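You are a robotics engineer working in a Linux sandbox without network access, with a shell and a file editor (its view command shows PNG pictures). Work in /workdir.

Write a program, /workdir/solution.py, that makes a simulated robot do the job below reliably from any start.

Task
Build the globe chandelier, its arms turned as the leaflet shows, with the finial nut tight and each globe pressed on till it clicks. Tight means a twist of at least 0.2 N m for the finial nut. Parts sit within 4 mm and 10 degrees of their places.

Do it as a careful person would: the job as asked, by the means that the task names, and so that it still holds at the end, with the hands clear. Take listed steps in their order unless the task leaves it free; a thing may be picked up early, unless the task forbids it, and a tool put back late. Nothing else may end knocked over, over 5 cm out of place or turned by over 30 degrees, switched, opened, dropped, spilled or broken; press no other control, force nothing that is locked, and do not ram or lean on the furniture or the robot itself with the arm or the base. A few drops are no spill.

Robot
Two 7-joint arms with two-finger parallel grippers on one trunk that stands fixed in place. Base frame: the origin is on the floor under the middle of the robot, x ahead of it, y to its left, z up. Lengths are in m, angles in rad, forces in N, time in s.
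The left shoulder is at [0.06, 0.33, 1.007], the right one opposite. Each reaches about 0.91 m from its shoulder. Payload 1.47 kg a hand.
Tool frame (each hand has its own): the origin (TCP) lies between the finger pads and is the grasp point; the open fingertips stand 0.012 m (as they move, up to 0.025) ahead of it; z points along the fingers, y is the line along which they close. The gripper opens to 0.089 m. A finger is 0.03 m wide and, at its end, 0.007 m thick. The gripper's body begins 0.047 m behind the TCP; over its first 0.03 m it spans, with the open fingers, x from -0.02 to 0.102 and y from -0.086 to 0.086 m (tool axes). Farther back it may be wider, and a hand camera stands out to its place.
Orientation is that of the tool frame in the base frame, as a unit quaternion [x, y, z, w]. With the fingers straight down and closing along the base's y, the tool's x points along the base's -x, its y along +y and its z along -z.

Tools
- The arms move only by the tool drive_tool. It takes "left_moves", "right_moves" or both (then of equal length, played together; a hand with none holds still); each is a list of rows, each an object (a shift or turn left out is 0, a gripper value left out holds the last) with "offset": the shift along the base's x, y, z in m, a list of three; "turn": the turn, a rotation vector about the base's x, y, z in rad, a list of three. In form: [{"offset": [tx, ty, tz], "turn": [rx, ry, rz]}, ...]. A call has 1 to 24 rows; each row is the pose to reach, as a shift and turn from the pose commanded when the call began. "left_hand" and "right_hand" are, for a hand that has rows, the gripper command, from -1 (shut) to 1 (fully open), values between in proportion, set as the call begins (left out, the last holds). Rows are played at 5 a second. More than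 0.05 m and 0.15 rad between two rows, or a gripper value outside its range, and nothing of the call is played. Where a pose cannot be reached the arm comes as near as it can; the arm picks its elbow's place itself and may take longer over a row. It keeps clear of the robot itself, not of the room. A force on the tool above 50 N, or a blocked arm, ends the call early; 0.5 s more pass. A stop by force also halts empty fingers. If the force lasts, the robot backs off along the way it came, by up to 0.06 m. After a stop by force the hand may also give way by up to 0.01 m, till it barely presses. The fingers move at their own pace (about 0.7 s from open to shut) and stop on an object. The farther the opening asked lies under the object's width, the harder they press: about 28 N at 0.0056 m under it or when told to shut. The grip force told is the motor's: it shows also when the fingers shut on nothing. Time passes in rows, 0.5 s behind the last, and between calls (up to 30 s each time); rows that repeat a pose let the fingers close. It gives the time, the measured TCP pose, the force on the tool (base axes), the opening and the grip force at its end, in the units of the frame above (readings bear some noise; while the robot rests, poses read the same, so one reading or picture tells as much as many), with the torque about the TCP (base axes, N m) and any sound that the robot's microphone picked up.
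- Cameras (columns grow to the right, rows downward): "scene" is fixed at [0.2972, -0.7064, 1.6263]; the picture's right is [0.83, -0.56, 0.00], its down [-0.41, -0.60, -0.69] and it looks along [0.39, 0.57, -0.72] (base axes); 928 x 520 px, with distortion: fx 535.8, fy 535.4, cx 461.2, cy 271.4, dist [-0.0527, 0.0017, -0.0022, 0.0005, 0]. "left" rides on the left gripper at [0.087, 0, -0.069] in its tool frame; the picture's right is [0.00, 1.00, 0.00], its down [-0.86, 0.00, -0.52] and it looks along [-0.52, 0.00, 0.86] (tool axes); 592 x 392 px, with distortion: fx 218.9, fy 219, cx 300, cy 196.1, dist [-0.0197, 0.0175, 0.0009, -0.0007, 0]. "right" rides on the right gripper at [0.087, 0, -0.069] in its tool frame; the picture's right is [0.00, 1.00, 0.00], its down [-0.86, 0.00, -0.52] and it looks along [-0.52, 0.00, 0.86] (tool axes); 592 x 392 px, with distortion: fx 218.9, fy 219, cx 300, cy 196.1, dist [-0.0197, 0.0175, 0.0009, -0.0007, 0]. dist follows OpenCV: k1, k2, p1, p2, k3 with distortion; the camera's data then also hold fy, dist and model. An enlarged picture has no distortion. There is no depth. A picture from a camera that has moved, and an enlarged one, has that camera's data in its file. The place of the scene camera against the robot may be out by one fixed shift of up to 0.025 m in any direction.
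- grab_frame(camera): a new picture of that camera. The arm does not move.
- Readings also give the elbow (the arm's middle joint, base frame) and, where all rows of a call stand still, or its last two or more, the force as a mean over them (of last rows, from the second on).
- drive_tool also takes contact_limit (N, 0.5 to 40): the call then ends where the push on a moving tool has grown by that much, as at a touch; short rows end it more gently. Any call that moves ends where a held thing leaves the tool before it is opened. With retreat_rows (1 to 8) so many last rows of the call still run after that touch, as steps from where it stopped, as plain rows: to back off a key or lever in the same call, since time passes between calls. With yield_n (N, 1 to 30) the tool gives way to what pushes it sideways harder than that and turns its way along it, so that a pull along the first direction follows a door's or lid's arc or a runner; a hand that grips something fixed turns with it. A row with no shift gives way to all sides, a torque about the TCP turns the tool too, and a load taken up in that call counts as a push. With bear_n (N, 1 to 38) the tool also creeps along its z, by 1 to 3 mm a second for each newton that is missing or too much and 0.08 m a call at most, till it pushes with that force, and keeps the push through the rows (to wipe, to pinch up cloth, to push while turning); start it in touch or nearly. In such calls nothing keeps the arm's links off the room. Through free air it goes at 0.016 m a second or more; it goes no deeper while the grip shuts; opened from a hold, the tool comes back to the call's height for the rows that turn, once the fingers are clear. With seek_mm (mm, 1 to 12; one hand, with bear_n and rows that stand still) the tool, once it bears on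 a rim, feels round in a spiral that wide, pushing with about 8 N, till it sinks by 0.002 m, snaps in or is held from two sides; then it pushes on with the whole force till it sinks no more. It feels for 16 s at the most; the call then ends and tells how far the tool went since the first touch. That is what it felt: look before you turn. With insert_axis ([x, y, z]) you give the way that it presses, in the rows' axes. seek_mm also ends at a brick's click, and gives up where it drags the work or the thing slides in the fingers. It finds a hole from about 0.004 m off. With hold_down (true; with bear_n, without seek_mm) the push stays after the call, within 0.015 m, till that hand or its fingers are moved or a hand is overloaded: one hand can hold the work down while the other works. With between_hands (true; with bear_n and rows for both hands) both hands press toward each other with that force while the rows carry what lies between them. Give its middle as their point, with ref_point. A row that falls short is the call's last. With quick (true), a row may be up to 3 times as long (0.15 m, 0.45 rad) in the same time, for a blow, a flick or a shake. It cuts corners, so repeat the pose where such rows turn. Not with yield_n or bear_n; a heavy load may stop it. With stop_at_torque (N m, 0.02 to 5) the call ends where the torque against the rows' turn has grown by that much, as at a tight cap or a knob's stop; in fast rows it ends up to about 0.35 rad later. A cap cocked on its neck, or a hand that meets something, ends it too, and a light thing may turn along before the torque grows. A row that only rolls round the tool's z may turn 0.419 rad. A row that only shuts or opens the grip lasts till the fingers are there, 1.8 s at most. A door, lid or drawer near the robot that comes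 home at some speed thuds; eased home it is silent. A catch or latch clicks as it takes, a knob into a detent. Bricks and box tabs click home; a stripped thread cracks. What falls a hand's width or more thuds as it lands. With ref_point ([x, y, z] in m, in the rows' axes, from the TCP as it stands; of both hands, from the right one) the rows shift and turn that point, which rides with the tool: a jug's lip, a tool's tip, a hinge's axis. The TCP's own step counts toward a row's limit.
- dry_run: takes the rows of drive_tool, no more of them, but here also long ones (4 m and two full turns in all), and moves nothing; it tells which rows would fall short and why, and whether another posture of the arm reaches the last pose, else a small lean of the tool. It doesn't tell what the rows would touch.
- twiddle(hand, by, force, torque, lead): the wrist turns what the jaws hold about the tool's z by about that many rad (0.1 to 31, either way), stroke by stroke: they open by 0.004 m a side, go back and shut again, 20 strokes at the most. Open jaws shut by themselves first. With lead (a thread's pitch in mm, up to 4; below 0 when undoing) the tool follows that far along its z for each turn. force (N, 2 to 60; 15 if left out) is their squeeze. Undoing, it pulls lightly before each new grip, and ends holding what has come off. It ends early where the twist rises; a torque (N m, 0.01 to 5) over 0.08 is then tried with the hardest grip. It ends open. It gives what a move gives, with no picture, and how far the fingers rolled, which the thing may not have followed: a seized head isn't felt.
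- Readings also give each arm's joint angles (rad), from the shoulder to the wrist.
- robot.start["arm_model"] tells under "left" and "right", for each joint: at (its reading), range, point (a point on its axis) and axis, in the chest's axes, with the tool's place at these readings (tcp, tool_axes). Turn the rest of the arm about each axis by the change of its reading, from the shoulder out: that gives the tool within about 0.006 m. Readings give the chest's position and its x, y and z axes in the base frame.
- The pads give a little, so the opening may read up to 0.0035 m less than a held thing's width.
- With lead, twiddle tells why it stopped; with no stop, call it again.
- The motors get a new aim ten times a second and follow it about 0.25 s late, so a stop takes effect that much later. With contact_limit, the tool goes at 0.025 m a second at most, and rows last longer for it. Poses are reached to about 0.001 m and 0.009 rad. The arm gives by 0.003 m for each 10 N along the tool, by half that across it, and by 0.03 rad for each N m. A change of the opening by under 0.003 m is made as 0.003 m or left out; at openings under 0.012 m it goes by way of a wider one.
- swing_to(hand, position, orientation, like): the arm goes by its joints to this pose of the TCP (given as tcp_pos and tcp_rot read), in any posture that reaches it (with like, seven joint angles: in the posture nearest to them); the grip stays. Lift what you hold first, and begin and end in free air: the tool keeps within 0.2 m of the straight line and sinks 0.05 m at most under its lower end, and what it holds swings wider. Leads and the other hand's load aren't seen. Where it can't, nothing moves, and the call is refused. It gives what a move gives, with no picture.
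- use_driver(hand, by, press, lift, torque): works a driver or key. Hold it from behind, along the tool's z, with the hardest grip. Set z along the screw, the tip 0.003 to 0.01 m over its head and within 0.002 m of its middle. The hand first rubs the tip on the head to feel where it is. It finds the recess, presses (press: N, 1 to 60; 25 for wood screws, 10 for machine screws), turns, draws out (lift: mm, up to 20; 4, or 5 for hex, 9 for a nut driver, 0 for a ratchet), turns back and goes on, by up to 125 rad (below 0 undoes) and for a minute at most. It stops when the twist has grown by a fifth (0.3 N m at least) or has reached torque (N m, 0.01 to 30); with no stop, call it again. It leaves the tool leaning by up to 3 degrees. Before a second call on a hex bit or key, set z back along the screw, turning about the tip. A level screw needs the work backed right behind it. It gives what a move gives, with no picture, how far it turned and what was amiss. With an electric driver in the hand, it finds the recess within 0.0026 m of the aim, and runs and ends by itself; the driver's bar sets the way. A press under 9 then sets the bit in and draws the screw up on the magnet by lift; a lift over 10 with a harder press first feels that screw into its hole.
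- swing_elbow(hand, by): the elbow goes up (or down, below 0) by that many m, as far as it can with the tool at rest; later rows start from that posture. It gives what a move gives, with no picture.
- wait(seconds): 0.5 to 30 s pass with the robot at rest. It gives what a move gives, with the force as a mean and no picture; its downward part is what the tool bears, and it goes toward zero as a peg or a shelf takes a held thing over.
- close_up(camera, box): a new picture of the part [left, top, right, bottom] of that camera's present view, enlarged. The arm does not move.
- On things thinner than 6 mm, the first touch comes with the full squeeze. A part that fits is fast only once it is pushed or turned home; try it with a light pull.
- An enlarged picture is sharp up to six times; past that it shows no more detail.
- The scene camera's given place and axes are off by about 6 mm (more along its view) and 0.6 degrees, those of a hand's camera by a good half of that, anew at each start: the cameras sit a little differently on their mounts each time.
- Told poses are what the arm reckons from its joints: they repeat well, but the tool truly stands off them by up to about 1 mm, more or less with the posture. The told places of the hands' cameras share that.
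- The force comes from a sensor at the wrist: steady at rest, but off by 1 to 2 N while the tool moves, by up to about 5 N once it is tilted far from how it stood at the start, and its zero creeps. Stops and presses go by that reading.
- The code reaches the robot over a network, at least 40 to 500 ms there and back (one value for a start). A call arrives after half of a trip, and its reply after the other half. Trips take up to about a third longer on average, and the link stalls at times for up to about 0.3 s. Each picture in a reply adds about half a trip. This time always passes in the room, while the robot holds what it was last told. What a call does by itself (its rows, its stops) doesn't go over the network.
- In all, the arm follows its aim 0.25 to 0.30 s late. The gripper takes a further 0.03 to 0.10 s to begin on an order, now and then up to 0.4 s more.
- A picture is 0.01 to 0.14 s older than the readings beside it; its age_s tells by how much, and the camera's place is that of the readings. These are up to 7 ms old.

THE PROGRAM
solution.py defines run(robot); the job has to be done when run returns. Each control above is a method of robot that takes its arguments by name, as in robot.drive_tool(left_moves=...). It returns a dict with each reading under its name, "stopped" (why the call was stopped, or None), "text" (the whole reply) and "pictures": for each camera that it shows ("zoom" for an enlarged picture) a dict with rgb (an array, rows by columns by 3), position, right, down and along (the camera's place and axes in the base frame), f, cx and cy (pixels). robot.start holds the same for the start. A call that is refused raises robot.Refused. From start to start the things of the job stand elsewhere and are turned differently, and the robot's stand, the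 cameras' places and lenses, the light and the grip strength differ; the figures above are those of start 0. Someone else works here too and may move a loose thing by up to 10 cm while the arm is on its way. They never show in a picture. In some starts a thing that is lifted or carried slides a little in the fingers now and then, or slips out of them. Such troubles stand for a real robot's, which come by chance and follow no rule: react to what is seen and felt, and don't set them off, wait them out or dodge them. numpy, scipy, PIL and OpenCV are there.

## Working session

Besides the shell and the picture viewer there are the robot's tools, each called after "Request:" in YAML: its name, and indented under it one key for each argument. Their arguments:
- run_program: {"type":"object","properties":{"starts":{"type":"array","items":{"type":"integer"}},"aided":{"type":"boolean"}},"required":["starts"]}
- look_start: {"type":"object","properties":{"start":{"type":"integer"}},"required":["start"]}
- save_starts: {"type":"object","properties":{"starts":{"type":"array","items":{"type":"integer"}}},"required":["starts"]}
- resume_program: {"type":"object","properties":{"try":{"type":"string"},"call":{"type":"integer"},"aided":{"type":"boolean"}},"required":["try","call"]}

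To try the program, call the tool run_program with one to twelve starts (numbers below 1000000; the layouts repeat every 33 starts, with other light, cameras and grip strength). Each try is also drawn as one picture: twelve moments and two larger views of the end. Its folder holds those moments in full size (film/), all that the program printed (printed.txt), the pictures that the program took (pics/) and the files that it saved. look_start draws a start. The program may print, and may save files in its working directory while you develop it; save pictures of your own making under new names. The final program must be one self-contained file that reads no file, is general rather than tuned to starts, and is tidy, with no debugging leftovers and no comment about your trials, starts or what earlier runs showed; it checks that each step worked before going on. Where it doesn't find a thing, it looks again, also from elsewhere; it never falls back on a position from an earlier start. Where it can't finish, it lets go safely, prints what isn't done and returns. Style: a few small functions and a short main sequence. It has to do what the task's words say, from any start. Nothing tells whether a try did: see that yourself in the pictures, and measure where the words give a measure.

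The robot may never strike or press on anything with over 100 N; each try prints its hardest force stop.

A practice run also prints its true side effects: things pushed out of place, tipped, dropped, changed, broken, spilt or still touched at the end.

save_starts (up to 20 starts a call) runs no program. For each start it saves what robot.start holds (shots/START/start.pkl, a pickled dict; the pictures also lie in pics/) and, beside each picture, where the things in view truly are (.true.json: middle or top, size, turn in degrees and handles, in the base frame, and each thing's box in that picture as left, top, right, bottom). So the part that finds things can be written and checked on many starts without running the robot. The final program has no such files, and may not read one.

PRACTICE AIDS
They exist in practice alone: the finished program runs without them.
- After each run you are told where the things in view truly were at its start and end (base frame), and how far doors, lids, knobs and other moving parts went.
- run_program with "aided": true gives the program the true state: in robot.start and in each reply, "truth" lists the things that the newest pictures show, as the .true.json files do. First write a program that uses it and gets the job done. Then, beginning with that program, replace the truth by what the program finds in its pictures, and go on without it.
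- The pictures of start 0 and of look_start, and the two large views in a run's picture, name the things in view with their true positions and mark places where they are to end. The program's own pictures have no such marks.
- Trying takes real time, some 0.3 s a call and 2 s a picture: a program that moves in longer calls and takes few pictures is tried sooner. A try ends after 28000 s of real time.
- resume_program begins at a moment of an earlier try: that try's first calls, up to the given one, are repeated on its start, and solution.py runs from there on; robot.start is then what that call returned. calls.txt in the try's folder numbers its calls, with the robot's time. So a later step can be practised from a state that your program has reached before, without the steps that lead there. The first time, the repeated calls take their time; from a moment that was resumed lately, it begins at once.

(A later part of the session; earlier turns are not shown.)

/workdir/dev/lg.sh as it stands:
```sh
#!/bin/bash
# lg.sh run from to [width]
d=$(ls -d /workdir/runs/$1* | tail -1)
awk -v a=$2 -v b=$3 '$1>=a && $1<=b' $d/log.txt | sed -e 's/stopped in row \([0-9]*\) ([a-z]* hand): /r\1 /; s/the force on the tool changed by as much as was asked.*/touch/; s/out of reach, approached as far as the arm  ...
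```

Request:
run_program:
  starts: [12,3,15,16,17,18,19,34,39,47]
  aided: true

```text
start 12: the program ran to its end; ended at 950 s after 531 calls; force stops 0; side effects: none; picture: runs/017_start12/film.png
truly, at the start (base frame, m): chandelier stem middle [0.762, 0.006, 0.835], turned -99.0 degrees; long brass arm middle [0.73, 0.31, 0.76], turned 1.0 degrees; spacer sleeve middle [0.617, -0.472, 0.755], turned -79.0 degrees; medium brass arm middle [0.743, 0.413, 0.76], turned 5.0 degrees; spacer sleeve middle [0.689, -0.468, 0.755], turned -107.0 degrees; short brass arm middle [0.603, 0.158, 0.76], turned 18.0 degrees; opal globe middle [0.569, -0.25, 0.775], turned -90.0 degrees; opal globe middle [0.654, -0.25, 0.775], turned -90.0 degrees; opal globe middle [0.739, -0.25, 0.775], turned -90.0 degrees; opal globe middle [0.569, -0.335, 0.775], turned -90.0 degrees; opal globe middle [0.654, -0.335, 0.775], turned -90.0 degrees; opal globe middle [0.739, -0.335, 0.775], turned -90.0 degrees; finial nut middle [0.756, -0.45, 0.753], turned -98.0 degrees
truly, at the end (base frame, m): chandelier stem middle [0.569, -0.048, 0.835], turned -80.0 degrees; long brass arm middle [0.569, -0.048, 0.82], turned -78.0 degrees; spacer sleeve middle [0.569, -0.048, 0.835], turned -125.0 degrees; medium brass arm middle [0.569, -0.048, 0.87], turned -19.0 degrees; spacer sleeve middle [0.569, -0.049, 0.885], turned 129.0 degrees; short brass arm middle [0.569, -0.048, 0.92], turned -140.0 degrees; opal globe middle [0.539, 0.098, 0.849], turned 130.0 degrees; opal globe middle [0.599, -0.195, 0.849], turned -80.0 degrees; opal globe middle [0.461, -0.011, 0.899], turned 161.0 degrees; opal globe middle [0.678, -0.086, 0.899], turned 9.0 degrees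; opal globe middle [0.508, -0.1, 0.949], turned -125.0 degrees; opal globe middle [0.63, 0.003, 0.949], turned 40.0 degrees; finial nut middle [0.569, -0.048, 0.933], turned -108.0 degrees
529 946s The chandelier is built.

start 3: the program ran to its end; ended at 1000 s after 543 calls; force stops 0; side effects: none; picture: runs/017_start3/film.png
truly, at the start (base frame, m): chandelier stem middle [0.673, -0.019, 0.835], turned -83.0 degrees; long brass arm middle [0.754, 0.291, 0.76], turned 1.0 degrees; spacer sleeve middle [0.592, -0.413, 0.755], turned -116.0 degrees; medium brass arm middle [0.666, 0.382, 0.76], turned 18.0 degrees; spacer sleeve middle [0.72, -0.427, 0.755], turned -92.0 degrees; short brass arm middle [0.739, 0.149, 0.76], turned -32.0 degrees; opal globe middle [0.57, -0.249, 0.775], turned -86.0 degrees; opal globe middle [0.654, -0.25, 0.775], turned -90.0 degrees; opal globe middle [0.739, -0.25, 0.775], turned -90.0 degrees; opal globe middle [0.569, -0.337, 0.775], turned -85.0 degrees; opal globe middle [0.654, -0.335, 0.775], turned -90.0 degrees; opal globe middle [0.738, -0.337, 0.775], turned -91.0 degrees; finial nut middle [0.766, -0.453, 0.753], turned -105.0 degrees
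truly, at the end (base frame, m): chandelier stem middle [0.576, -0.05, 0.835], turned -81.0 degrees; long brass arm middle [0.577, -0.05, 0.82], turned -80.0 degrees; spacer sleeve middle [0.577, -0.05, 0.835], turned -92.0 degrees; medium brass arm middle [0.577, -0.05, 0.87], turned -20.0 degrees; spacer sleeve middle [0.577, -0.05, 0.885], turned -126.0 degrees; short brass arm middle [0.577, -0.05, 0.92], turned 40.0 degrees; opal globe middle [0.552, 0.098, 0.849], turned 135.0 degrees; opal globe middle [0.602, -0.198, 0.849], turned -85.0 degrees; opal globe middle [0.469, -0.01, 0.899], turned 165.0 degrees; opal globe middle [0.684, -0.09, 0.899], turned 49.0 degrees; opal globe middle [0.516, -0.102, 0.949], turned 176.0 degrees; opal globe middle [0.638, 0.002, 0.949], turned 39.0 degrees; finial nut middle [0.576, -0.05, 0.933], turned -115.0 degrees
541 996s The chandelier is built.

start 15: the program ran to its end; ended at 1120 s after 525 calls; force stops 0; side effects: none; picture: runs/017_start15/film.png
truly, at the start (base frame, m): chandelier stem middle [0.733, 0.046, 0.835], turned -109.0 degrees; long brass arm middle [0.692, 0.318, 0.76], turned -2.0 degrees; spacer sleeve middle [0.535, -0.417, 0.755], turned -75.0 degrees; medium brass arm middle [0.734, 0.429, 0.76], turned 25.0 degrees; spacer sleeve middle [0.586, -0.414, 0.755], turned -62.0 degrees; short brass arm middle [0.691, 0.22, 0.76], turned -9.0 degrees; opal globe middle [0.569, -0.25, 0.775], turned -90.0 degrees; opal globe middle [0.654, -0.25, 0.775], turned -90.0 degrees; opal globe middle [0.739, -0.25, 0.775], turned -90.0 degrees; opal globe middle [0.569, -0.335, 0.775], turned -90.0 degrees; opal globe middle [0.654, -0.335, 0.775], turned -90.0 degrees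; opal globe middle [0.739, -0.335, 0.775], turned -90.0 degrees; finial nut middle [0.734, -0.422, 0.753], turned -87.0 degrees
truly, at the end (base frame, m): chandelier stem middle [0.564, -0.054, 0.835], turned -80.0 degrees; long brass arm middle [0.564, -0.054, 0.82], turned -81.0 degrees; medium brass arm middle [0.564, -0.054, 0.87], turned -21.0 degrees; spacer sleeve middle [0.564, -0.054, 0.835], turned -175.0 degrees; short brass arm middle [0.564, -0.054, 0.92], turned 37.0 degrees; opal globe middle [0.54, 0.094, 0.849], turned 129.0 degrees; opal globe middle [0.588, -0.202, 0.849], turned -81.0 degrees; opal globe middle [0.457, -0.012, 0.899], turned 160.0 degrees; opal globe middle [0.671, -0.096, 0.899], turned 8.0 degrees; opal globe middle [0.627, -0.006, 0.949], turned 40.0 degrees; finial nut middle [0.564, -0.054, 0.933], turned -100.0 degrees
198 362s Trying again: the short arm is not in the fingers.
523 1115s The chandelier is built.

start 16: the program ran to its end; ended at 647 s after 403 calls; force stops 0; side effects: none; picture: runs/017_start16/film.png
truly, at the start (base frame, m): chandelier stem middle [0.699, 0.023, 0.835], turned -109.0 degrees; long brass arm middle [0.697, 0.329, 0.76], turned 1.0 degrees; spacer sleeve middle [0.574, -0.415, 0.755], turned -93.0 degrees; medium brass arm middle [0.632, 0.415, 0.76], turned 0.0 degrees; spacer sleeve middle [0.665, -0.44, 0.755], turned -98.0 degrees; short brass arm middle [0.618, 0.243, 0.76], turned 13.0 degrees; opal globe middle [0.569, -0.25, 0.775], turned -90.0 degrees; opal globe middle [0.654, -0.25, 0.775], turned -90.0 degrees; opal globe middle [0.739, -0.25, 0.775], turned -90.0 degrees; opal globe middle [0.569, -0.335, 0.775], turned -90.0 degrees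; opal globe middle [0.654, -0.335, 0.775], turned -90.0 degrees; opal globe middle [0.739, -0.335, 0.775], turned -90.0 degrees; finial nut middle [0.795, -0.422, 0.753], turned -62.0 degrees
truly, at the end (base frame, m): chandelier stem middle [0.529, -0.082, 0.835], turned -79.0 degrees; long brass arm middle [0.529, -0.082, 0.82], turned -79.0 degrees; spacer sleeve middle [0.529, -0.082, 0.885], turned -84.0 degrees; medium brass arm middle [0.529, -0.082, 0.87], turned -19.0 degrees; spacer sleeve middle [0.529, -0.082, 0.835], turned -103.0 degrees; short brass arm middle [0.529, -0.082, 0.92], turned 41.0 degrees; opal globe middle [0.569, -0.25, 0.775], turned -90.0 degrees; opal globe middle [0.654, -0.25, 0.775], turned -90.0 degrees; opal globe middle [0.739, -0.25, 0.775], turned -90.0 degrees; opal globe middle [0.569, -0.335, 0.775], turned -90.0 degrees; opal globe middle [0.654, -0.335, 0.775], turned -90.0 degrees; opal globe middle [0.739, -0.335, 0.775], turned -90.0 degrees; finial nut middle [0.795, -0.422, 0.753], turned -62.0 degrees
225 358s Trying again: the short arm did not go on.
239 374s Trying again: the short arm is not on its seat.
274 428s Trying again: the short arm is nowhere to be seen.
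297 466s Trying again: the short arm is nowhere to be seen.
333 524s Trying again: the short arm is nowhere to be seen.
356 560s Trying again: the short arm is nowhere to be seen.
381 603s Trying again: the short arm is nowhere to be seen.
401 638s Stopped: the short arm is nowhere to be seen. Not done: putting on the short arm, putting

start 17: the program ran to its end; ended at 1061 s after 565 calls; force stops 0; side effects: none; picture: runs/017_start17/film.png
truly, at the start (base frame, m): chandelier stem middle [0.711, -0.037, 0.835], turned -96.0 degrees; long brass arm middle [0.709, 0.313, 0.76], turned -5.0 degrees; spacer sleeve middle [0.585, -0.429, 0.755], turned -95.0 degrees; medium brass arm middle [0.641, 0.418, 0.76], turned 13.0 degrees; spacer sleeve middle [0.702, -0.409, 0.755], turned -94.0 degrees; short brass arm middle [0.68, 0.228, 0.76], turned 8.0 degrees; opal globe middle [0.569, -0.25, 0.775], turned -90.0 degrees; opal globe middle [0.654, -0.25, 0.775], turned -90.0 degrees; opal globe middle [0.739, -0.25, 0.775], turned -90.0 degrees; opal globe middle [0.569, -0.335, 0.775], turned -90.0 degrees; opal globe middle [0.654, -0.335, 0.775], turned -90.0 degrees; opal globe middle [0.739, -0.335, 0.775], turned -90.0 degrees; finial nut middle [0.7, -0.457, 0.753], turned -105.0 degrees
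truly, at the end (base frame, m): chandelier stem middle [0.573, -0.05, 0.835], turned -79.0 degrees; long brass arm middle [0.573, -0.051, 0.82], turned -77.0 degrees; spacer sleeve middle [0.573, -0.05, 0.835], turned -73.0 degrees; medium brass arm middle [0.573, -0.051, 0.87], turned -20.0 degrees; short brass arm middle [0.574, -0.05, 0.92], turned 41.0 degrees; opal globe middle [0.541, 0.096, 0.849], turned 131.0 degrees; opal globe middle [0.606, -0.197, 0.849], turned -79.0 degrees; opal globe middle [0.465, -0.012, 0.899], turned 166.0 degrees; opal globe middle [0.682, -0.089, 0.899], turned 42.0 degrees; opal globe middle [0.634, 0.002, 0.949], turned 35.0 degrees; finial nut middle [0.573, -0.05, 0.933], turned -114.0 degrees
78 128s Trying again: the long arm is not in the fingers.
97 157s Trying again: the left hand stopped in row 4 (left hand): the held thing left the tool; th
563 1057s The chandelier is built.

start 18: the program ran to its end; ended at 1010 s after 561 calls; force stops 0; side effects: none; picture: runs/017_start18/film.png
truly, at the start (base frame, m): chandelier stem middle [0.69, 0.025, 0.835], turned -55.0 degrees; long brass arm middle [0.681, 0.301, 0.76], turned 2.0 degrees; spacer sleeve middle [0.625, -0.46, 0.755], turned -95.0 degrees; medium brass arm middle [0.785, 0.395, 0.76], turned -4.0 degrees; spacer sleeve middle [0.669, -0.444, 0.755], turned -99.0 degrees; short brass arm middle [0.66, 0.182, 0.76], turned 4.0 degrees; opal globe middle [0.569, -0.25, 0.775], turned -90.0 degrees; opal globe middle [0.654, -0.25, 0.775], turned -90.0 degrees; opal globe middle [0.739, -0.25, 0.775], turned -90.0 degrees; opal globe middle [0.569, -0.335, 0.775], turned -90.0 degrees; opal globe middle [0.654, -0.335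, 0.775], turned -90.0 degrees; opal globe middle [0.739, -0.335, 0.775], turned -90.0 degrees; finial nut middle [0.711, -0.417, 0.753], turned -91.0 degrees
truly, at the end (base frame, m): chandelier stem middle [0.566, -0.05, 0.835], turned -20.0 degrees; long brass arm middle [0.566, -0.05, 0.82], turned -81.0 degrees; spacer sleeve middle [0.565, -0.05, 0.835], turned 155.0 degrees; medium brass arm middle [0.566, -0.049, 0.87], turned -20.0 degrees; spacer sleeve middle [0.567, -0.05, 0.885], turned 136.0 degrees; short brass arm middle [0.566, -0.049, 0.92], turned -140.0 degrees; opal globe middle [0.541, 0.098, 0.849], turned 130.0 degrees; opal globe middle [0.591, -0.197, 0.849], turned -80.0 degrees; opal globe middle [0.458, -0.009, 0.899], turned 157.0 degrees; opal globe middle [0.674, -0.09, 0.899], turned 10.0 degrees; opal globe middle [0.504, -0.1, 0.949], turned -119.0 degrees; opal globe middle [0.628, 0.002, 0.949], turned 40.0 degrees; finial nut middle [0.566, -0.05, 0.933], turned -103.0 degrees
148 221s Trying again: the medium arm is not in the fingers.
167 247s Trying again: the left hand stopped in row 1 (left hand): the held thing left the tool; th
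559 1006s The chandelier is built.

start 19: the program ran to its end; ended at 966 s after 522 calls; force stops 0; side effects: none; picture: runs/017_start19/film.png
truly, at the start (base frame, m): chandelier stem middle [0.748, -0.014, 0.835], turned -75.0 degrees; long brass arm middle [0.677, 0.312, 0.76], turned -7.0 degrees; spacer sleeve middle [0.665, -0.464, 0.755], turned -74.0 degrees; medium brass arm middle [0.706, 0.414, 0.76], turned 4.0 degrees; spacer sleeve middle [0.555, -0.44, 0.755], turned -128.0 degrees; short brass arm middle [0.701, 0.183, 0.76], turned -12.0 degrees; opal globe middle [0.569, -0.25, 0.775], turned -90.0 degrees; opal globe middle [0.654, -0.25, 0.775], turned -90.0 degrees; opal globe middle [0.739, -0.25, 0.775], turned -90.0 degrees; opal globe middle [0.569, -0.335, 0.775], turned -90.0 degrees; opal globe middle [0.654, -0.335, 0.775], turned -90.0 degrees; opal globe middle [0.739, -0.335, 0.775], turned -90.0 degrees; finial nut middle [0.711, -0.425, 0.753], turned -85.0 degrees
truly, at the end (base frame, m): chandelier stem middle [0.569, -0.051, 0.835], turned -80.0 degrees; long brass arm middle [0.569, -0.051, 0.82], turned -80.0 degrees; spacer sleeve middle [0.569, -0.051, 0.835], turned 132.0 degrees; medium brass arm middle [0.569, -0.051, 0.87], turned -21.0 degrees; short brass arm middle [0.569, -0.051, 0.92], turned 39.0 degrees; opal globe middle [0.542, 0.097, 0.849], turned 130.0 degrees; opal globe middle [0.596, -0.198, 0.849], turned -81.0 degrees; opal globe middle [0.461, -0.01, 0.899], turned -169.0 degrees; opal globe middle [0.676, -0.092, 0.899], turned 10.0 degrees; opal globe middle [0.631, 0.0, 0.949], turned 100.0 degrees; finial nut middle [0.569, -0.051, 0.933], turned -96.0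 degrees
520 961s The chandelier is built.

start 34: the program ran to its end; ended at 1171 s after 506 calls; force stops 0; side effects: none; picture: runs/017_start34/film.png
truly, at the start (base frame, m): chandelier stem middle [0.674, -0.006, 0.835], turned -57.0 degrees; long brass arm middle [0.706, 0.303, 0.76], turned -5.0 degrees; spacer sleeve middle [0.586, -0.407, 0.755], turned -86.0 degrees; medium brass arm middle [0.686, 0.415, 0.76], turned -11.0 degrees; spacer sleeve middle [0.65, -0.431, 0.755], turned -60.0 degrees; short brass arm middle [0.696, 0.203, 0.76], turned -3.0 degrees; opal globe middle [0.569, -0.25, 0.775], turned -90.0 degrees; opal globe middle [0.654, -0.25, 0.775], turned -90.0 degrees; opal globe middle [0.739, -0.25, 0.775], turned -90.0 degrees; opal globe middle [0.569, -0.335, 0.775], turned -90.0 degrees; opal globe middle [0.654, -0.335, 0.775], turned -90.0 degrees; opal globe middle [0.739, -0.337, 0.775], turned -87.0 degrees; finial nut middle [0.726, -0.424, 0.753], turned -87.0 degrees
truly, at the end (base frame, m): chandelier stem middle [0.582, -0.051, 0.835], turned -20.0 degrees; long brass arm middle [0.582, -0.051, 0.82], turned -80.0 degrees; medium brass arm middle [0.582, -0.051, 0.87], turned -22.0 degrees; short brass arm middle [0.582, -0.051, 0.92], turned 37.0 degrees; opal globe middle [0.557, 0.097, 0.849], turned 100.0 degrees; opal globe middle [0.607, -0.199, 0.849], turned -80.0 degrees; opal globe middle [0.475, -0.008, 0.899], turned 161.0 degrees; opal globe middle [0.689, -0.093, 0.899], turned 40.0 degrees; opal globe middle [0.646, -0.002, 0.949], turned 44.0 degrees; finial nut middle [0.582, -0.051, 0.933], turned -100.0 degrees
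504 1165s The chandelier is built.

start 39: the program ran to its end; ended at 980 s after 522 calls; force stops 0; side effects: none; picture: runs/017_start39/film.png
truly, at the start (base frame, m): chandelier stem middle [0.709, -0.031, 0.835], turned -84.0 degrees; long brass arm middle [0.689, 0.302, 0.76], turned -3.0 degrees; spacer sleeve middle [0.704, -0.473, 0.755], turned -70.0 degrees; medium brass arm middle [0.633, 0.391, 0.76], turned 14.0 degrees; spacer sleeve middle [0.651, -0.46, 0.755], turned -85.0 degrees; short brass arm middle [0.603, 0.182, 0.76], turned -9.0 degrees; opal globe middle [0.569, -0.25, 0.775], turned -90.0 degrees; opal globe middle [0.654, -0.25, 0.775], turned -90.0 degrees; opal globe middle [0.739, -0.25, 0.775], turned -90.0 degrees; opal globe middle [0.569, -0.335, 0.775], turned -90.0 degrees; opal globe middle [0.654, -0.335, 0.775], turned -90.0 degrees; opal globe middle [0.739, -0.335, 0.775], turned -90.0 degrees; finial nut middle [0.825, -0.329, 0.753], turned -99.0 degrees
truly, at the end (base frame, m): chandelier stem middle [0.574, -0.049, 0.835], turned -81.0 degrees; long brass arm middle [0.575, -0.049, 0.82], turned -81.0 degrees; medium brass arm middle [0.575, -0.049, 0.87], turned -22.0 degrees; spacer sleeve middle [0.575, -0.05, 0.835], turned -133.0 degrees; short brass arm middle [0.575, -0.049, 0.92], turned -142.0 degrees; opal globe middle [0.552, 0.099, 0.849], turned 128.0 degrees; opal globe middle [0.598, -0.197, 0.849], turned -88.0 degrees; opal globe middle [0.468, -0.007, 0.899], turned 159.0 degrees; opal globe middle [0.681, -0.092, 0.899], turned 38.0 degrees; opal globe middle [0.638, 0.0, 0.949], turned 39.0 degrees; finial nut middle [0.574, -0.049, 0.933], turned -78.0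 degrees
520 976s The chandelier is built.

start 47: the program ran to its end; ended at 1485 s after 852 calls; force stops 0; side effects: none; picture: runs/017_start47/film.png
truly, at the start (base frame, m): chandelier stem middle [0.69, -0.008, 0.835], turned -103.0 degrees; long brass arm middle [0.73, 0.303, 0.76], turned 0.0 degrees; spacer sleeve middle [0.53, -0.417, 0.755], turned -117.0 degrees; medium brass arm middle [0.743, 0.413, 0.76], turned 5.0 degrees; spacer sleeve middle [0.644, -0.423, 0.755], turned -109.0 degrees; short brass arm middle [0.703, 0.136, 0.76], turned 8.0 degrees; opal globe middle [0.569, -0.25, 0.775], turned -90.0 degrees; opal globe middle [0.654, -0.25, 0.775], turned -90.0 degrees; opal globe middle [0.739, -0.25, 0.775], turned -90.0 degrees; opal globe middle [0.569, -0.335, 0.775], turned -90.0 degrees; opal globe middle [0.654, -0.335, 0.775], turned -90.0 degrees; opal globe middle [0.739, -0.335, 0.775], turned -90.0 degrees; finial nut middle [0.716, -0.446, 0.753], turned -90.0 degrees
truly, at the end (base frame, m): chandelier stem middle [0.579, -0.051, 0.835], turned -80.0 degrees; long brass arm middle [0.579, -0.051, 0.82], turned -81.0 degrees; spacer sleeve middle [0.579, -0.051, 0.885], turned 131.0 degrees; medium brass arm middle [0.579, -0.051, 0.87], turned -21.0 degrees; spacer sleeve middle [0.579, -0.051, 0.835], turned -126.0 degrees; short brass arm middle [0.579, -0.051, 0.92], turned -143.0 degrees; opal globe middle [0.556, 0.097, 0.849], turned 130.0 degrees; opal globe middle [0.602, -0.199, 0.849], turned -80.0 degrees; opal globe middle [0.472, -0.009, 0.899], turned -164.0 degrees; opal globe middle [0.686, -0.093, 0.899], turned 45.0 degrees; opal globe middle [0.642, -0.002, 0.949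], turned 100.0 degrees; finial nut middle [0.579, -0.051, 0.933], turned -104.0 degrees
252 367s Trying again: the short arm is out of reach.
318 473s Trying again: the short arm is out of reach.
388 584s Trying again: the short arm is out of reach.
454 688s Trying again: the short arm is out of reach.
501 761s Trying again: the short arm is not in the fingers.
850 1481s The chandelier is built.
```

```bash
cd /workdir; dev/lg.sh 017_start16 208 250 220 | sed -e 's/ T \[[^]]*\]//'
```

```text
209 336s FIT sight stem [208,209] (0.5780 -0.0435 0.7402 y100.4 r0.0 p-0.0) q0.83 d [-1.2 -1.4 0.2] truth [0.577,-0.042] z0.740 y-79 t0
211 336s FIT check_hold short arm [210,211] (0.6009 0.0376 0.9438 y41.2 r-0.0 p3.5) q0.84 d [-1.3 -0.6 -4.3] truth [0.602,0.039] z0.936 y41 t4
211 336s FIT check_hold short arm [210,211] (0.6009 0.0376 0.9438 y41.2 r-0.0 p3.5) q0.84 d [-0.8 -0.6 -2.1] truth [0.602,0.039] z0.936 y41 t4
211 336s FIT check_hold short arm [210,211] (0.6009 0.0376 0.9438 y41.2 r-0.0 p3.5) q0.85 d [-0.5 -0.6 0. ] truth [0.602,0.039] z0.936 y41 t4
211 336s FIT check_hold short arm [210,211] (0.6008 0.0375 0.9362 y41.2 r-0.1 p7.4) q0.36 FAIL d [ 0.8 -0.5 -5.4] truth [0.602,0.039] z0.936 y41 t4
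212 340s l lower<put_on [ 0.545 -0.0708 0.964 ] y40 l3.7 F [0.9,-0.4,-1.7] g 0.012 q 0.6 0.6 -1.7 
213 342s l lower<put_on [ 0.5439 -0.0711 0.941 ] y41 l4.1 F [0.5,-1.4,-2.9] g 0.012 q 0.6 0.6 -1.6 STOP r8 touch
214 344s l lower<put_on [ 0.5439 -0.0711 0.9409] y41 l4.2 F [-0.1,-0.2,-0.6] g 0.012 q 0.6 0.6 -1.6 STOP r3 touch
215 345s l lower<put_on [ 0.5437 -0.0711 0.9408] y40 l4.3 F [-0.5,-2.3,-0.4] g 0.012 q 0.6 0.6 -1.6 
216 346s l lower<put_on [ 0.5437 -0.0712 0.9392] y41 l4.6 F [0.8,-2.6,-2.8] g 0.012 q 0.6 0.6 -1.6 STOP r3 touch
217 348s l lower<put_on [ 0.5436 -0.0712 0.9388] y41 l4.7 F [0.1,-0.7,-1.0] g 0.012 q 0.6 0.6 -1.6 STOP r3 touch
218 349s l lower<put_on [ 0.5436 -0.0711 0.9388] y41 l4.6 F [0.3,-2.7,-2.2] g 0.012 q 0.6 0.6 -1.6 
219 350s l lower<put_on [ 0.5436 -0.0713 0.9378] y41 l4.7 F [0.6,-0.6,-1.9] g 0.012 q 0.6 0.6 -1.6 STOP r3 touch
220 352s l lower<put_on [ 0.5436 -0.0713 0.9373] y41 l4.7 F [0.4,-0.6,-1.5] g 0.012 q 0.6 0.6 -1.6 STOP r3 touch
221 353s l lower<put_on [ 0.5438 -0.0712 0.9374] y41 l4.3 F [0.4,-0.7,-2.2] g 0.012 q 0.6 0.6 -1.6 
222 354s l lower<put_on [ 0.5437 -0.0711 0.9373] y41 l4.2 F [0.2,-0.1,-0.3] g 0.012 q 0.6 0.6 -1.6 STOP r3 touch
223 355s l lower<put_on [ 0.5438 -0.0711 0.9373] y40 l4.2 F [0.4,-0.5,-0.1] g 0.012 q 0.6 0.6 -1.6 
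224 356s l lower<put_on [ 0.5436 -0.0711 0.9366] y41 l4.2 F [1.0,-0.7,-1.4] g 0.012 q 0.6 0.6 -1.6 STOP r3 touch
225 358s l lower<put_on [ 0.5436 -0.0704 0.9606] y39 l2.9 F [1.8,0.5,-18.8] g 0.012 q 0.6 0.6 -1.7 
225 358s PRINT Trying again: the short arm did not go on.
226 360s l travel<park [ 0.5445 -0.0706 1.0173] y39 l3.1 F [0.7,0.4,-0.6] g 0.0 q 0.6 0.6 -1.7 
227 361s l travel<park [ 0.5436 -0.0675 1.0183] y39 l2.6 F [0.6,0.4,0.1] g 0.0 q 0.6 0.6 -1.7 STOP r1 the held thing left the tool; the commanded pose is now the measured one 
228 363s l travel<look_past_load [0.5713 0.0092 1.0145] y40 l0.0 F [1.1,-0.2,0.3] g 0.0 q 0.4 0.5 -1.8 
229 364s l travel<look_past_load [0.5726 0.0101 0.9762] y40 l0.0 F [1.3,-0.3,0.6] g 0.0 q 0.4 0.5 -1.8 
231 364s FIT sight stem [230,231] (0.5835 -0.0341 0.7402 y100.3 r0.0 p0.0) q0.12 FAIL d [ 8.2 -7.1 0.2] truth [0.529,-0.082] z0.740 y-79 t0
232 367s l grip<release [0.5722 0.0097 0.9757] y40 l0.0 F [1.3,-0.2,0.3] g 0.036 q 0.4 0.5 -1.8 
233 369s l travel<seen_on_seat [0.5724 0.0109 1.0153] y40 l0.0 F [1.0,-0.2,0.2] g 0.036 q 0.4 0.5 -1.8 
234 370s l travel<seen_on_seat [ 0.5464 -0.0701 1.0149] y40 l0.1 F [1.0,0.0,0.3] g 0.036 q 0.5 0.6 -1.7 
236 370s FIT seen_on_seat short arm [235,236] (0.5756 -0.0444 0.8978 y37.7 r-0.0 p-0.0) q0.14 FAIL d [-2.4 0.9 -2.2] truth [0.529,-0.082] z0.900 y41 t0
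237 374s l travel<seen_on_seat [ 0.546 -0.0704 1.0158] y80 l0.2 F [1.0,-0.1,0.4] g 0.036 q 0.6 0.6 -1.0 
239 374s FIT seen_on_seat short arm [238,239] (0.5793 -0.0395 0.9022 y41.5 r0.0 p0.0) q0.30 FAIL d [3.6 2.1 2.2] truth [0.529,-0.082] z0.900 y41 t0
239 374s PRINT Trying again: the short arm is not on its seat.
240 378s l travel<park [0.4598 0.3603 1.0296] y45 l0.0 F [0.8,-0.4,-0.1] g 0.036 q 0.1 -0.3 -2.4 
241 381s l travel<survey [0.6004 0.0401 1.0301] y-0 l0.4 F [1.3,0.4,1.2] g 0.036 q 0.5 0.5 -2.6 
242 381s SPOT stem ['0.610 -0.098 0']
244 381s FIT survey stem [243,244] (0.5978 -0.0372 0.7400 y89.0 r0.0 p0.0) q0.21 FAIL d [ 2.6 -20.6 -0. ] truth [0.529,-0.082] z0.740 y-79 t0
246 381s FIT survey stem [245,246] (0.6211 -0.0974 0.7406 y110.5 r-0.0 p-0.0) q0.20 FAIL d [ -1.4 -11. 0.6] truth [0.529,-0.082] z0.740 y-79 t0
247 389s l travel<survey [0.6002 0.4991 1.0298] y45 l0.3 F [1.3,-0.5,0.3] g 0.036 q -0.1 0.3 -2.7 
248 389s SPOT stem []
248 389s FIT survey stem [] (0.6042 -0.0616 0.7400 y85.4 r0.0 p0.0) q0.00 FAIL d [-22.5 -22.5 0. ] truth [0.529,-0.082] z0.740 y-79 t0
249 392s l travel<survey [0.6203 0.33 1.0309] y110 l0.2 F [1.0,-0.1,0.5] g 0.036 q 0.3 0.3 -1.3 
250 392s SPOT stem []
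250 392s FIT survey stem [] (0.6042 -0.0616 0.7400 y85.4 r0.0 p0.0) q0.00 FAIL d [-22.5 -22.5 0. ] truth [0.529,-0.082] z0.740 y-79 t0
```

```bash
cd /workdir && dev/lg.sh 017_start47 186 252 200 | grep "FIT\|set_down\|grip<take\|PRINT\|SPOT" | sed -e 's/ T \[[^]]*\]//'; dev/lg.sh 017_start47 470 520 200 | grep "FIT\|set_down\|take\|PRINT\|SPOT" | sed -e 's/ T \[[^]]*\]//'
```

```text
187 266s FIT seen_on_seat sleeve [187] (0.5792 -0.0512 0.8699 y-79.8 r-0.0 p-0.0) q0.83 d [ 0.3 0.4 -0.1] truth [0.579,-0.051] z0.870 y133 t0
191 271s SPOT short arm ['0.710 0.132 6','0.776 0.142 6']
193 271s FIT find short arm [192,193] (0.7023 0.1346 0.7422 y8.0 r0.0 p-0.0) q0.89 d [-7.4 3.4 2.2] truth [0.703,0.136] z0.740 y8 t0
199 283s FIT take short arm [198,199] (0.7025 0.1345 0.7418 y-171.4 r-0.0 p0.0) q0.84 d [-0.1 0.2 -0.4] truth [0.703,0.136] z0.740 y8 t0
202 288s l grip<take [0.6964 0.1338 0.7735] y-172 l29.9 F [0.5,0.5,0.2] g 0.0332 q 0.5 0.7 1.1 
205 292s l travel<set_down [0.6938 0.1335 0.8009] y-171 l29.9 F [0.2,0.4,-1.6] g 0.0332 q 0.4 0.6 1.0 
206 295s l set_down<fetch [0.6943 0.133 0.7736] y-172 l29.9 F [0.6,-0.1,-0.4] g 0.0332 q 0.5 0.7 1.1 STOP r11 touch
208 297s l set_down<fetch [0.6544 0.1275 0.8432] y-172 l29.9 F [0.2,0.5,0.2] g 0.0548 q 0.5 0.5 1.1 
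213 306s SPOT short arm ['0.704 0.132 6','0.772 0.142 6']
215 306s FIT find short arm [214,215] (0.7003 0.1334 0.7423 y8.0 r0.0 p-0.0) q0.92 d [-3.5 1.8 2.3] truth [0.701,0.135] z0.740 y8 t0
221 318s FIT take short arm [220,221] (0.7008 0.1357 0.7410 y-172.8 r-0.0 p-0.0) q0.88 d [-0.8 -2.1 -1.3] truth [0.701,0.135] z0.740 y8 t0
224 323s l grip<take [0.6947 0.1348 0.7724] y-173 l30.1 F [0.4,0.0,0.3] g 0.0332 q 0.4 0.7 1.1 
227 326s l travel<set_down [0.694 0.1346 0.8005] y-173 l30.1 F [0.1,0.3,-1.8] g 0.0332 q 0.4 0.6 1.1 
228 329s l set_down<fetch [0.6948 0.1352 0.7725] y-173 l30.2 F [0.6,0.3,-0.5] g 0.0332 q 0.4 0.7 1.1 STOP r12 touch
230 332s l set_down<fetch [0.6542 0.1306 0.842 ] y-173 l30.2 F [0.7,0.4,-0.3] g 0.0548 q 0.4 0.5 1.1 
235 341s SPOT short arm ['0.708 0.134 6','0.776 0.144 6']
237 341s FIT find short arm [236,237] (0.7004 0.1358 0.7421 y8.1 r0.0 p-0.0) q0.88 d [-7.4 2.6 2.1] truth [0.701,0.137] z0.740 y8 t0
243 352s FIT take short arm [242,243] (0.7013 0.1360 0.7409 y-171.4 r-0.0 p-0.0) q0.85 d [-0.9 -0.1 -1.1] truth [0.701,0.137] z0.740 y8 t0
246 358s l grip<take [0.6956 0.1355 0.772 ] y-171 l29.9 F [0.1,0.1,0.2] g 0.0332 q 0.4 0.7 1.2 
249 362s l travel<set_down [0.6952 0.1355 0.8003] y-171 l30.0 F [0.1,0.2,-1.6] g 0.0332 q 0.3 0.6 1.1 
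250 365s l set_down<fetch [0.6953 0.1354 0.7721] y-171 l30.0 F [0.5,0.1,-0.6] g 0.0332 q 0.4 0.7 1.2 STOP r12 touch
252 367s l set_down<fetch [0.6556 0.1288 0.8414] y-171 l29.9 F [0.2,0.3,0.2] g 0.0548 q 0.4 0.5 1.1 
252 367s PRINT Trying again: the short arm is out of reach.
470 715s l travel<take [0.6352 0.1236 0.8426] y-172 l29.7 F [0.4,0.3,0.5] g 0.0548 q 0.5 0.4 1.2 
472 715s FIT take short arm [471,472] (0.7012 0.1340 0.7427 y-171.2 r-0.0 p0.0) q0.82 d [-0.8 -0.3 0.5] truth [0.702,0.135] z0.740 y9 t0
473 717s l take<fetch [0.6707 0.1297 0.8178] y-171 l30.1 F [0.0,0.7,0.0] g 0.0548 q 0.4 0.6 1.1 
474 720s l take<fetch [0.6954 0.1339 0.7744] y-171 l30.1 F [0.1,0.7,0.4] g 0.0548 q 0.4 0.7 1.1 
475 721s l grip<take [0.6951 0.1334 0.7741] y-171 l30.1 F [-0.3,0.8,0.3] g 0.0332 q 0.4 0.7 1.1 
476 722s l take<fetch [0.695 0.1334 0.7797] y-171 l30.0 F [0.0,0.7,-1.6] g 0.0332 q 0.4 0.7 1.1 
477 723s l take<fetch [0.6946 0.1332 0.8537] y-171 l30.0 F [-0.2,0.9,-1.8] g 0.0332 q 0.4 0.5 1.0 
478 724s l travel<set_down [0.6951 0.134 0.8026] y-171 l30.2 F [0.2,0.4,-1.4] g 0.0332 q 0.4 0.6 1.1 
479 727s l set_down<fetch [0.6953 0.1338 0.7742] y-171 l30.2 F [0.4,0.4,-0.1] g 0.0332 q 0.4 0.7 1.1 STOP r12 touch
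481 730s l set_down<fetch [0.655 0.1279 0.8434] y-171 l30.1 F [0.1,0.6,-0.1] g 0.0548 q 0.5 0.5 1.1 
486 739s SPOT short arm ['0.706 0.132 9','0.772 0.142 6']
488 739s FIT find short arm [487,488] (0.7006 0.1341 0.7423 y8.9 r0.0 p-0.0) q0.89 d [-5. 2.9 2.3] truth [0.702,0.136] z0.740 y9 t0
490 747s l travel<take [0.6314 0.1496 1.0178] y169 l26.4 F [-0.2,0.5,0.1] g 0.0548 q 0.3 0.1 0.4 
491 749s l travel<take [0.6352 0.1248 1.0158] y-171 l29.8 F [0.2,0.6,0.2] g 0.0548 q 0.3 0.2 0.9 
492 750s l travel<take [0.6353 0.1241 0.8436] y-171 l29.9 F [0.6,0.5,0.6] g 0.0548 q 0.4 0.4 1.2 
494 750s FIT take short arm [493,494] (0.7011 0.1338 0.7418 y-170.3 r-0.0 p-0.0) q0.86 d [-0.5 0.4 -0.5] truth [0.702,0.136] z0.740 y9 t0
495 752s l take<fetch [0.6713 0.1285 0.8171] y-171 l29.9 F [0.5,0.7,-0.1] g 0.0548 q 0.4 0.6 1.2 
496 754s l take<fetch [0.695 0.1336 0.7731] y-170 l29.9 F [0.1,0.5,0.3] g 0.0548 q 0.4 0.7 1.2 
497 756s l grip<take [0.6949 0.1331 0.7732] y-170 l30.2 F [0.0,0.8,0.1] g 0.0332 q 0.4 0.7 1.2 
498 757s l take<fetch [0.6944 0.1331 0.7787] y-170 l30.0 F [0.2,0.8,-1.3] g 0.0332 q 0.4 0.7 1.2 
499 759s l take<fetch [0.6949 0.1329 0.8531] y-170 l30.1 F [0.4,0.6,0.1] g 0.0019 q 0.3 0.5 1.1 STOP r5 the held thing left the tool; the commanded pose is now the measured one 
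501 761s l take<fetch [0.6553 0.1259 0.8426] y-170 l30.1 F [0.4,0.6,0.3] g 0.0551 q 0.4 0.5 1.2 
501 761s PRINT Trying again: the short arm is not in the fingers.
506 770s SPOT short arm ['0.722 0.082 42']
508 770s FIT find short arm [507,508] (0.7144 0.0790 0.7423 y41.5 r-0.0 p-0.0) q0.95 d [-7.6 2.8 2.3] truth [0.716,0.08] z0.740 y42 t0
510 780s l travel<take [0.6494 0.107 1.0188] y173 l23.2 F [-0.2,0.1,-0.3] g 0.0548 q 0.7 0.4 0.4 
511 782s l travel<take [0.665 0.0353 1.0155] y-138 l29.9 F [0.1,0.1,-0.1] g 0.0548 q 0.9 0.7 1.3 
512 783s l travel<take [0.6652 0.0348 0.8439] y-138 l30.0 F [0.1,0.2,0.4] g 0.0548 q 0.9 0.8 1.5 
514 783s FIT take short arm [513,514] (0.7165 0.0784 0.7404 y-137.1 r-0.0 p-0.0) q0.83 d [-1.2 1.8 -1.9] truth [0.716,0.08] z0.740 y42 t0
515 785s l take<fetch [0.6937 0.0571 0.8146] y-137 l30.0 F [0.2,0.0,-0.3] g 0.0548 q 0.9 0.9 1.5 
516 787s l take<fetch [0.7124 0.074 0.7715] y-137 l30.0 F [0.3,0.3,-0.1] g 0.0548 q 0.8 1.0 1.4 
517 788s l grip<take [0.7125 0.0741 0.7715] y-137 l30.0 F [0.6,-0.2,-0.2] g 0.0332 q 0.8 1.0 1.4 
518 790s l take<fetch [0.712 0.0748 0.7777] y-137 l30.0 F [0.2,0.1,-2.0] g 0.0332 q 0.8 1.0 1.4 
519 792s l take<fetch [0.7122 0.0742 0.8512] y-137 l29.9 F [0.1,0.0,-2.0] g 0.0332 q 0.8 0.9 1.4 
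520 793s l travel<set_down [0.6975 0.127 0.8514] y-137 l30.0 F [0.2,0.3,-1.9] g 0.0332 q 0.8 0.7 1.4 
```

```bash
cd /workdir && dev/lg.sh 017_start16 196 227 220 | grep -v FIT | cut -c1-150; grep -i "hardest\|force" runs/017_start16/printed.txt | head
```

```text
196 319s l travel<take [0.5981 0.2385 1.0155] y13 l0.5 F [1.1,-0.4,0.4] T [0.07,0.16,-0.01] g 0.036 q 0.1 0.2 -2.7 
197 321s l travel<take [0.5988 0.2381 0.8497] y13 l0.3 F [0.7,-0.4,0.6] T [0.07,0.11,-0.02] g 0.036 q 0.1 0.4 -2.7 
200 323s l take<pick_up [0.5767 0.2335 0.8193] y13 l0.3 F [0.8,0.1,0.3] T [-0.01,0.13,0.0] g 0.036 q 0.1 0.4 -2.7 
201 326s l take<pick_up [0.5773 0.2336 0.7693] y13 l0.3 F [1.0,0.0,0.3] T [0.02,0.15,0.0] g 0.036 q 0.1 0.5 -2.7 
202 328s l grip<take [0.5772 0.2336 0.7693] y13 l0.3 F [0.3,-0.1,0.3] T [0.03,0.3,-0.03] g 0.012 q 0.1 0.5 -2.7 
203 328s l take<pick_up [0.577 0.2335 0.7739] y13 l0.4 F [0.9,0.0,-1.5] T [-0.02,0.22,-0.01] g 0.012 q 0.1 0.5 -2.7 
204 330s l take<pick_up [0.5774 0.2338 0.8489] y13 l0.4 F [0.4,0.2,-1.7] T [-0.03,0.15,-0.01] g 0.012 q 0.1 0.3 -2.7 
205 332s l travel<look_past_load [0.5772 0.2341 1.0147] y13 l0.5 F [1.0,0.2,-2.2] T [-0.03,0.26,-0.01] g 0.012 q 0.1 0.2 -2.7 
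206 335s l travel<look_past_load [0.5701 0.0107 1.0152] y41 l0.3 F [0.8,-0.5,-1.1] T [0.04,0.2,-0.01] g 0.012 q 0.4 0.5 -1.8 
207 336s l travel<look_past_load [0.5696 0.011 0.9754] y41 l0.3 F [0.5,-0.1,-1.4] T [-0.02,0.14,-0.01] g 0.012 q 0.4 0.5 -1.8 
212 340s l lower<put_on [ 0.545 -0.0708 0.964 ] y40 l3.7 F [0.9,-0.4,-1.7] T [0.03,0.2,0.0] g 0.012 q 0.6 0.6 -1.7 
213 342s l lower<put_on [ 0.5439 -0.0711 0.941 ] y41 l4.1 F [0.5,-1.4,-2.9] T [0.19,-0.06,0.2] g 0.012 q 0.6 0.6 -1.6 STOP r8 touch
214 344s l lower<put_on [ 0.5439 -0.0711 0.9409] y41 l4.2 F [-0.1,-0.2,-0.6] T [0.06,0.13,0.0] g 0.012 q 0.6 0.6 -1.6 STOP r3 touch
215 345s l lower<put_on [ 0.5437 -0.0711 0.9408] y40 l4.3 F [-0.5,-2.3,-0.4] T [0.09,0.06,0.2] g 0.012 q 0.6 0.6 -1.6 
216 346s l lower<put_on [ 0.5437 -0.0712 0.9392] y41 l4.6 F [0.8,-2.6,-2.8] T [0.21,-0.03,0.26] g 0.012 q 0.6 0.6 -1.6 STOP r3 touch
217 348s l lower<put_on [ 0.5436 -0.0712 0.9388] y41 l4.7 F [0.1,-0.7,-1.0] T [0.06,0.12,0.03] g 0.012 q 0.6 0.6 -1.6 STOP r3 touch
218 349s l lower<put_on [ 0.5436 -0.0711 0.9388] y41 l4.6 F [0.3,-2.7,-2.2] T [0.21,-0.1,0.26] g 0.012 q 0.6 0.6 -1.6 
219 350s l lower<put_on [ 0.5436 -0.0713 0.9378] y41 l4.7 F [0.6,-0.6,-1.9] T [0.2,0.03,0.02] g 0.012 q 0.6 0.6 -1.6 STOP r3 touch
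220 352s l lower<put_on [ 0.5436 -0.0713 0.9373] y41 l4.7 F [0.4,-0.6,-1.5] T [0.25,0.0,-0.01] g 0.012 q 0.6 0.6 -1.6 STOP r3 touch
221 353s l lower<put_on [ 0.5438 -0.0712 0.9374] y41 l4.3 F [0.4,-0.7,-2.2] T [0.27,-0.08,0.23] g 0.012 q 0.6 0.6 -1.6 
222 354s l lower<put_on [ 0.5437 -0.0711 0.9373] y41 l4.2 F [0.2,-0.1,-0.3] T [0.22,0.01,0.04] g 0.012 q 0.6 0.6 -1.6 STOP r3 touch
223 355s l lower<put_on [ 0.5438 -0.0711 0.9373] y40 l4.2 F [0.4,-0.5,-0.1] T [0.23,-0.06,0.24] g 0.012 q 0.6 0.6 -1.6 
224 356s l lower<put_on [ 0.5436 -0.0711 0.9366] y41 l4.2 F [1.0,-0.7,-1.4] T [0.22,-0.03,0.03] g 0.012 q 0.6 0.6 -1.6 STOP r3 touch
225 358s l lower<put_on [ 0.5436 -0.0704 0.9606] y39 l2.9 F [1.8,0.5,-18.8] T [0.04,0.15,0.0] g 0.012 q 0.6 0.6 -1.7 
225 358s PRINT Trying again: the short arm did not go on.
226 360s l travel<park [ 0.5445 -0.0706 1.0173] y39 l3.1 F [0.7,0.4,-0.6] T [-0.07,0.17,0.04] g 0.0 q 0.6 0.6 -1.7 
227 361s l travel<park [ 0.5436 -0.0675 1.0183] y39 l2.6 F [0.6,0.4,0.1] T [-0.05,0.1,-0.03] g 0.0 q 0.6 0.6 -1.7 STOP r1 the held thing left the tool
```

View /workdir/runs/017_start16/film.png

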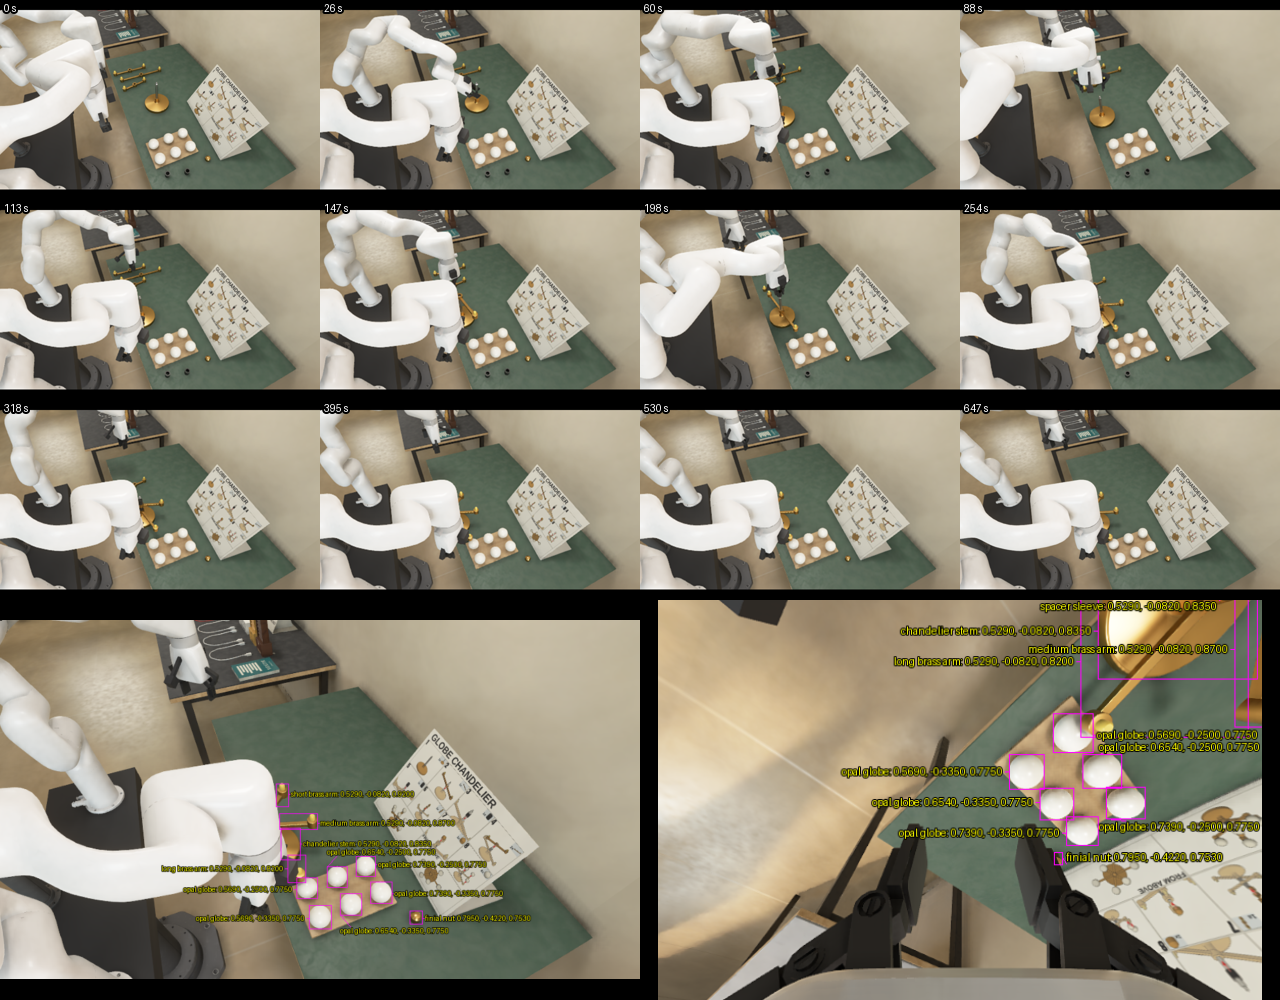

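```bash
cd /workdir && python dev/rf.py 017_start16 242 248 250 252
```

```text
(no output)
```

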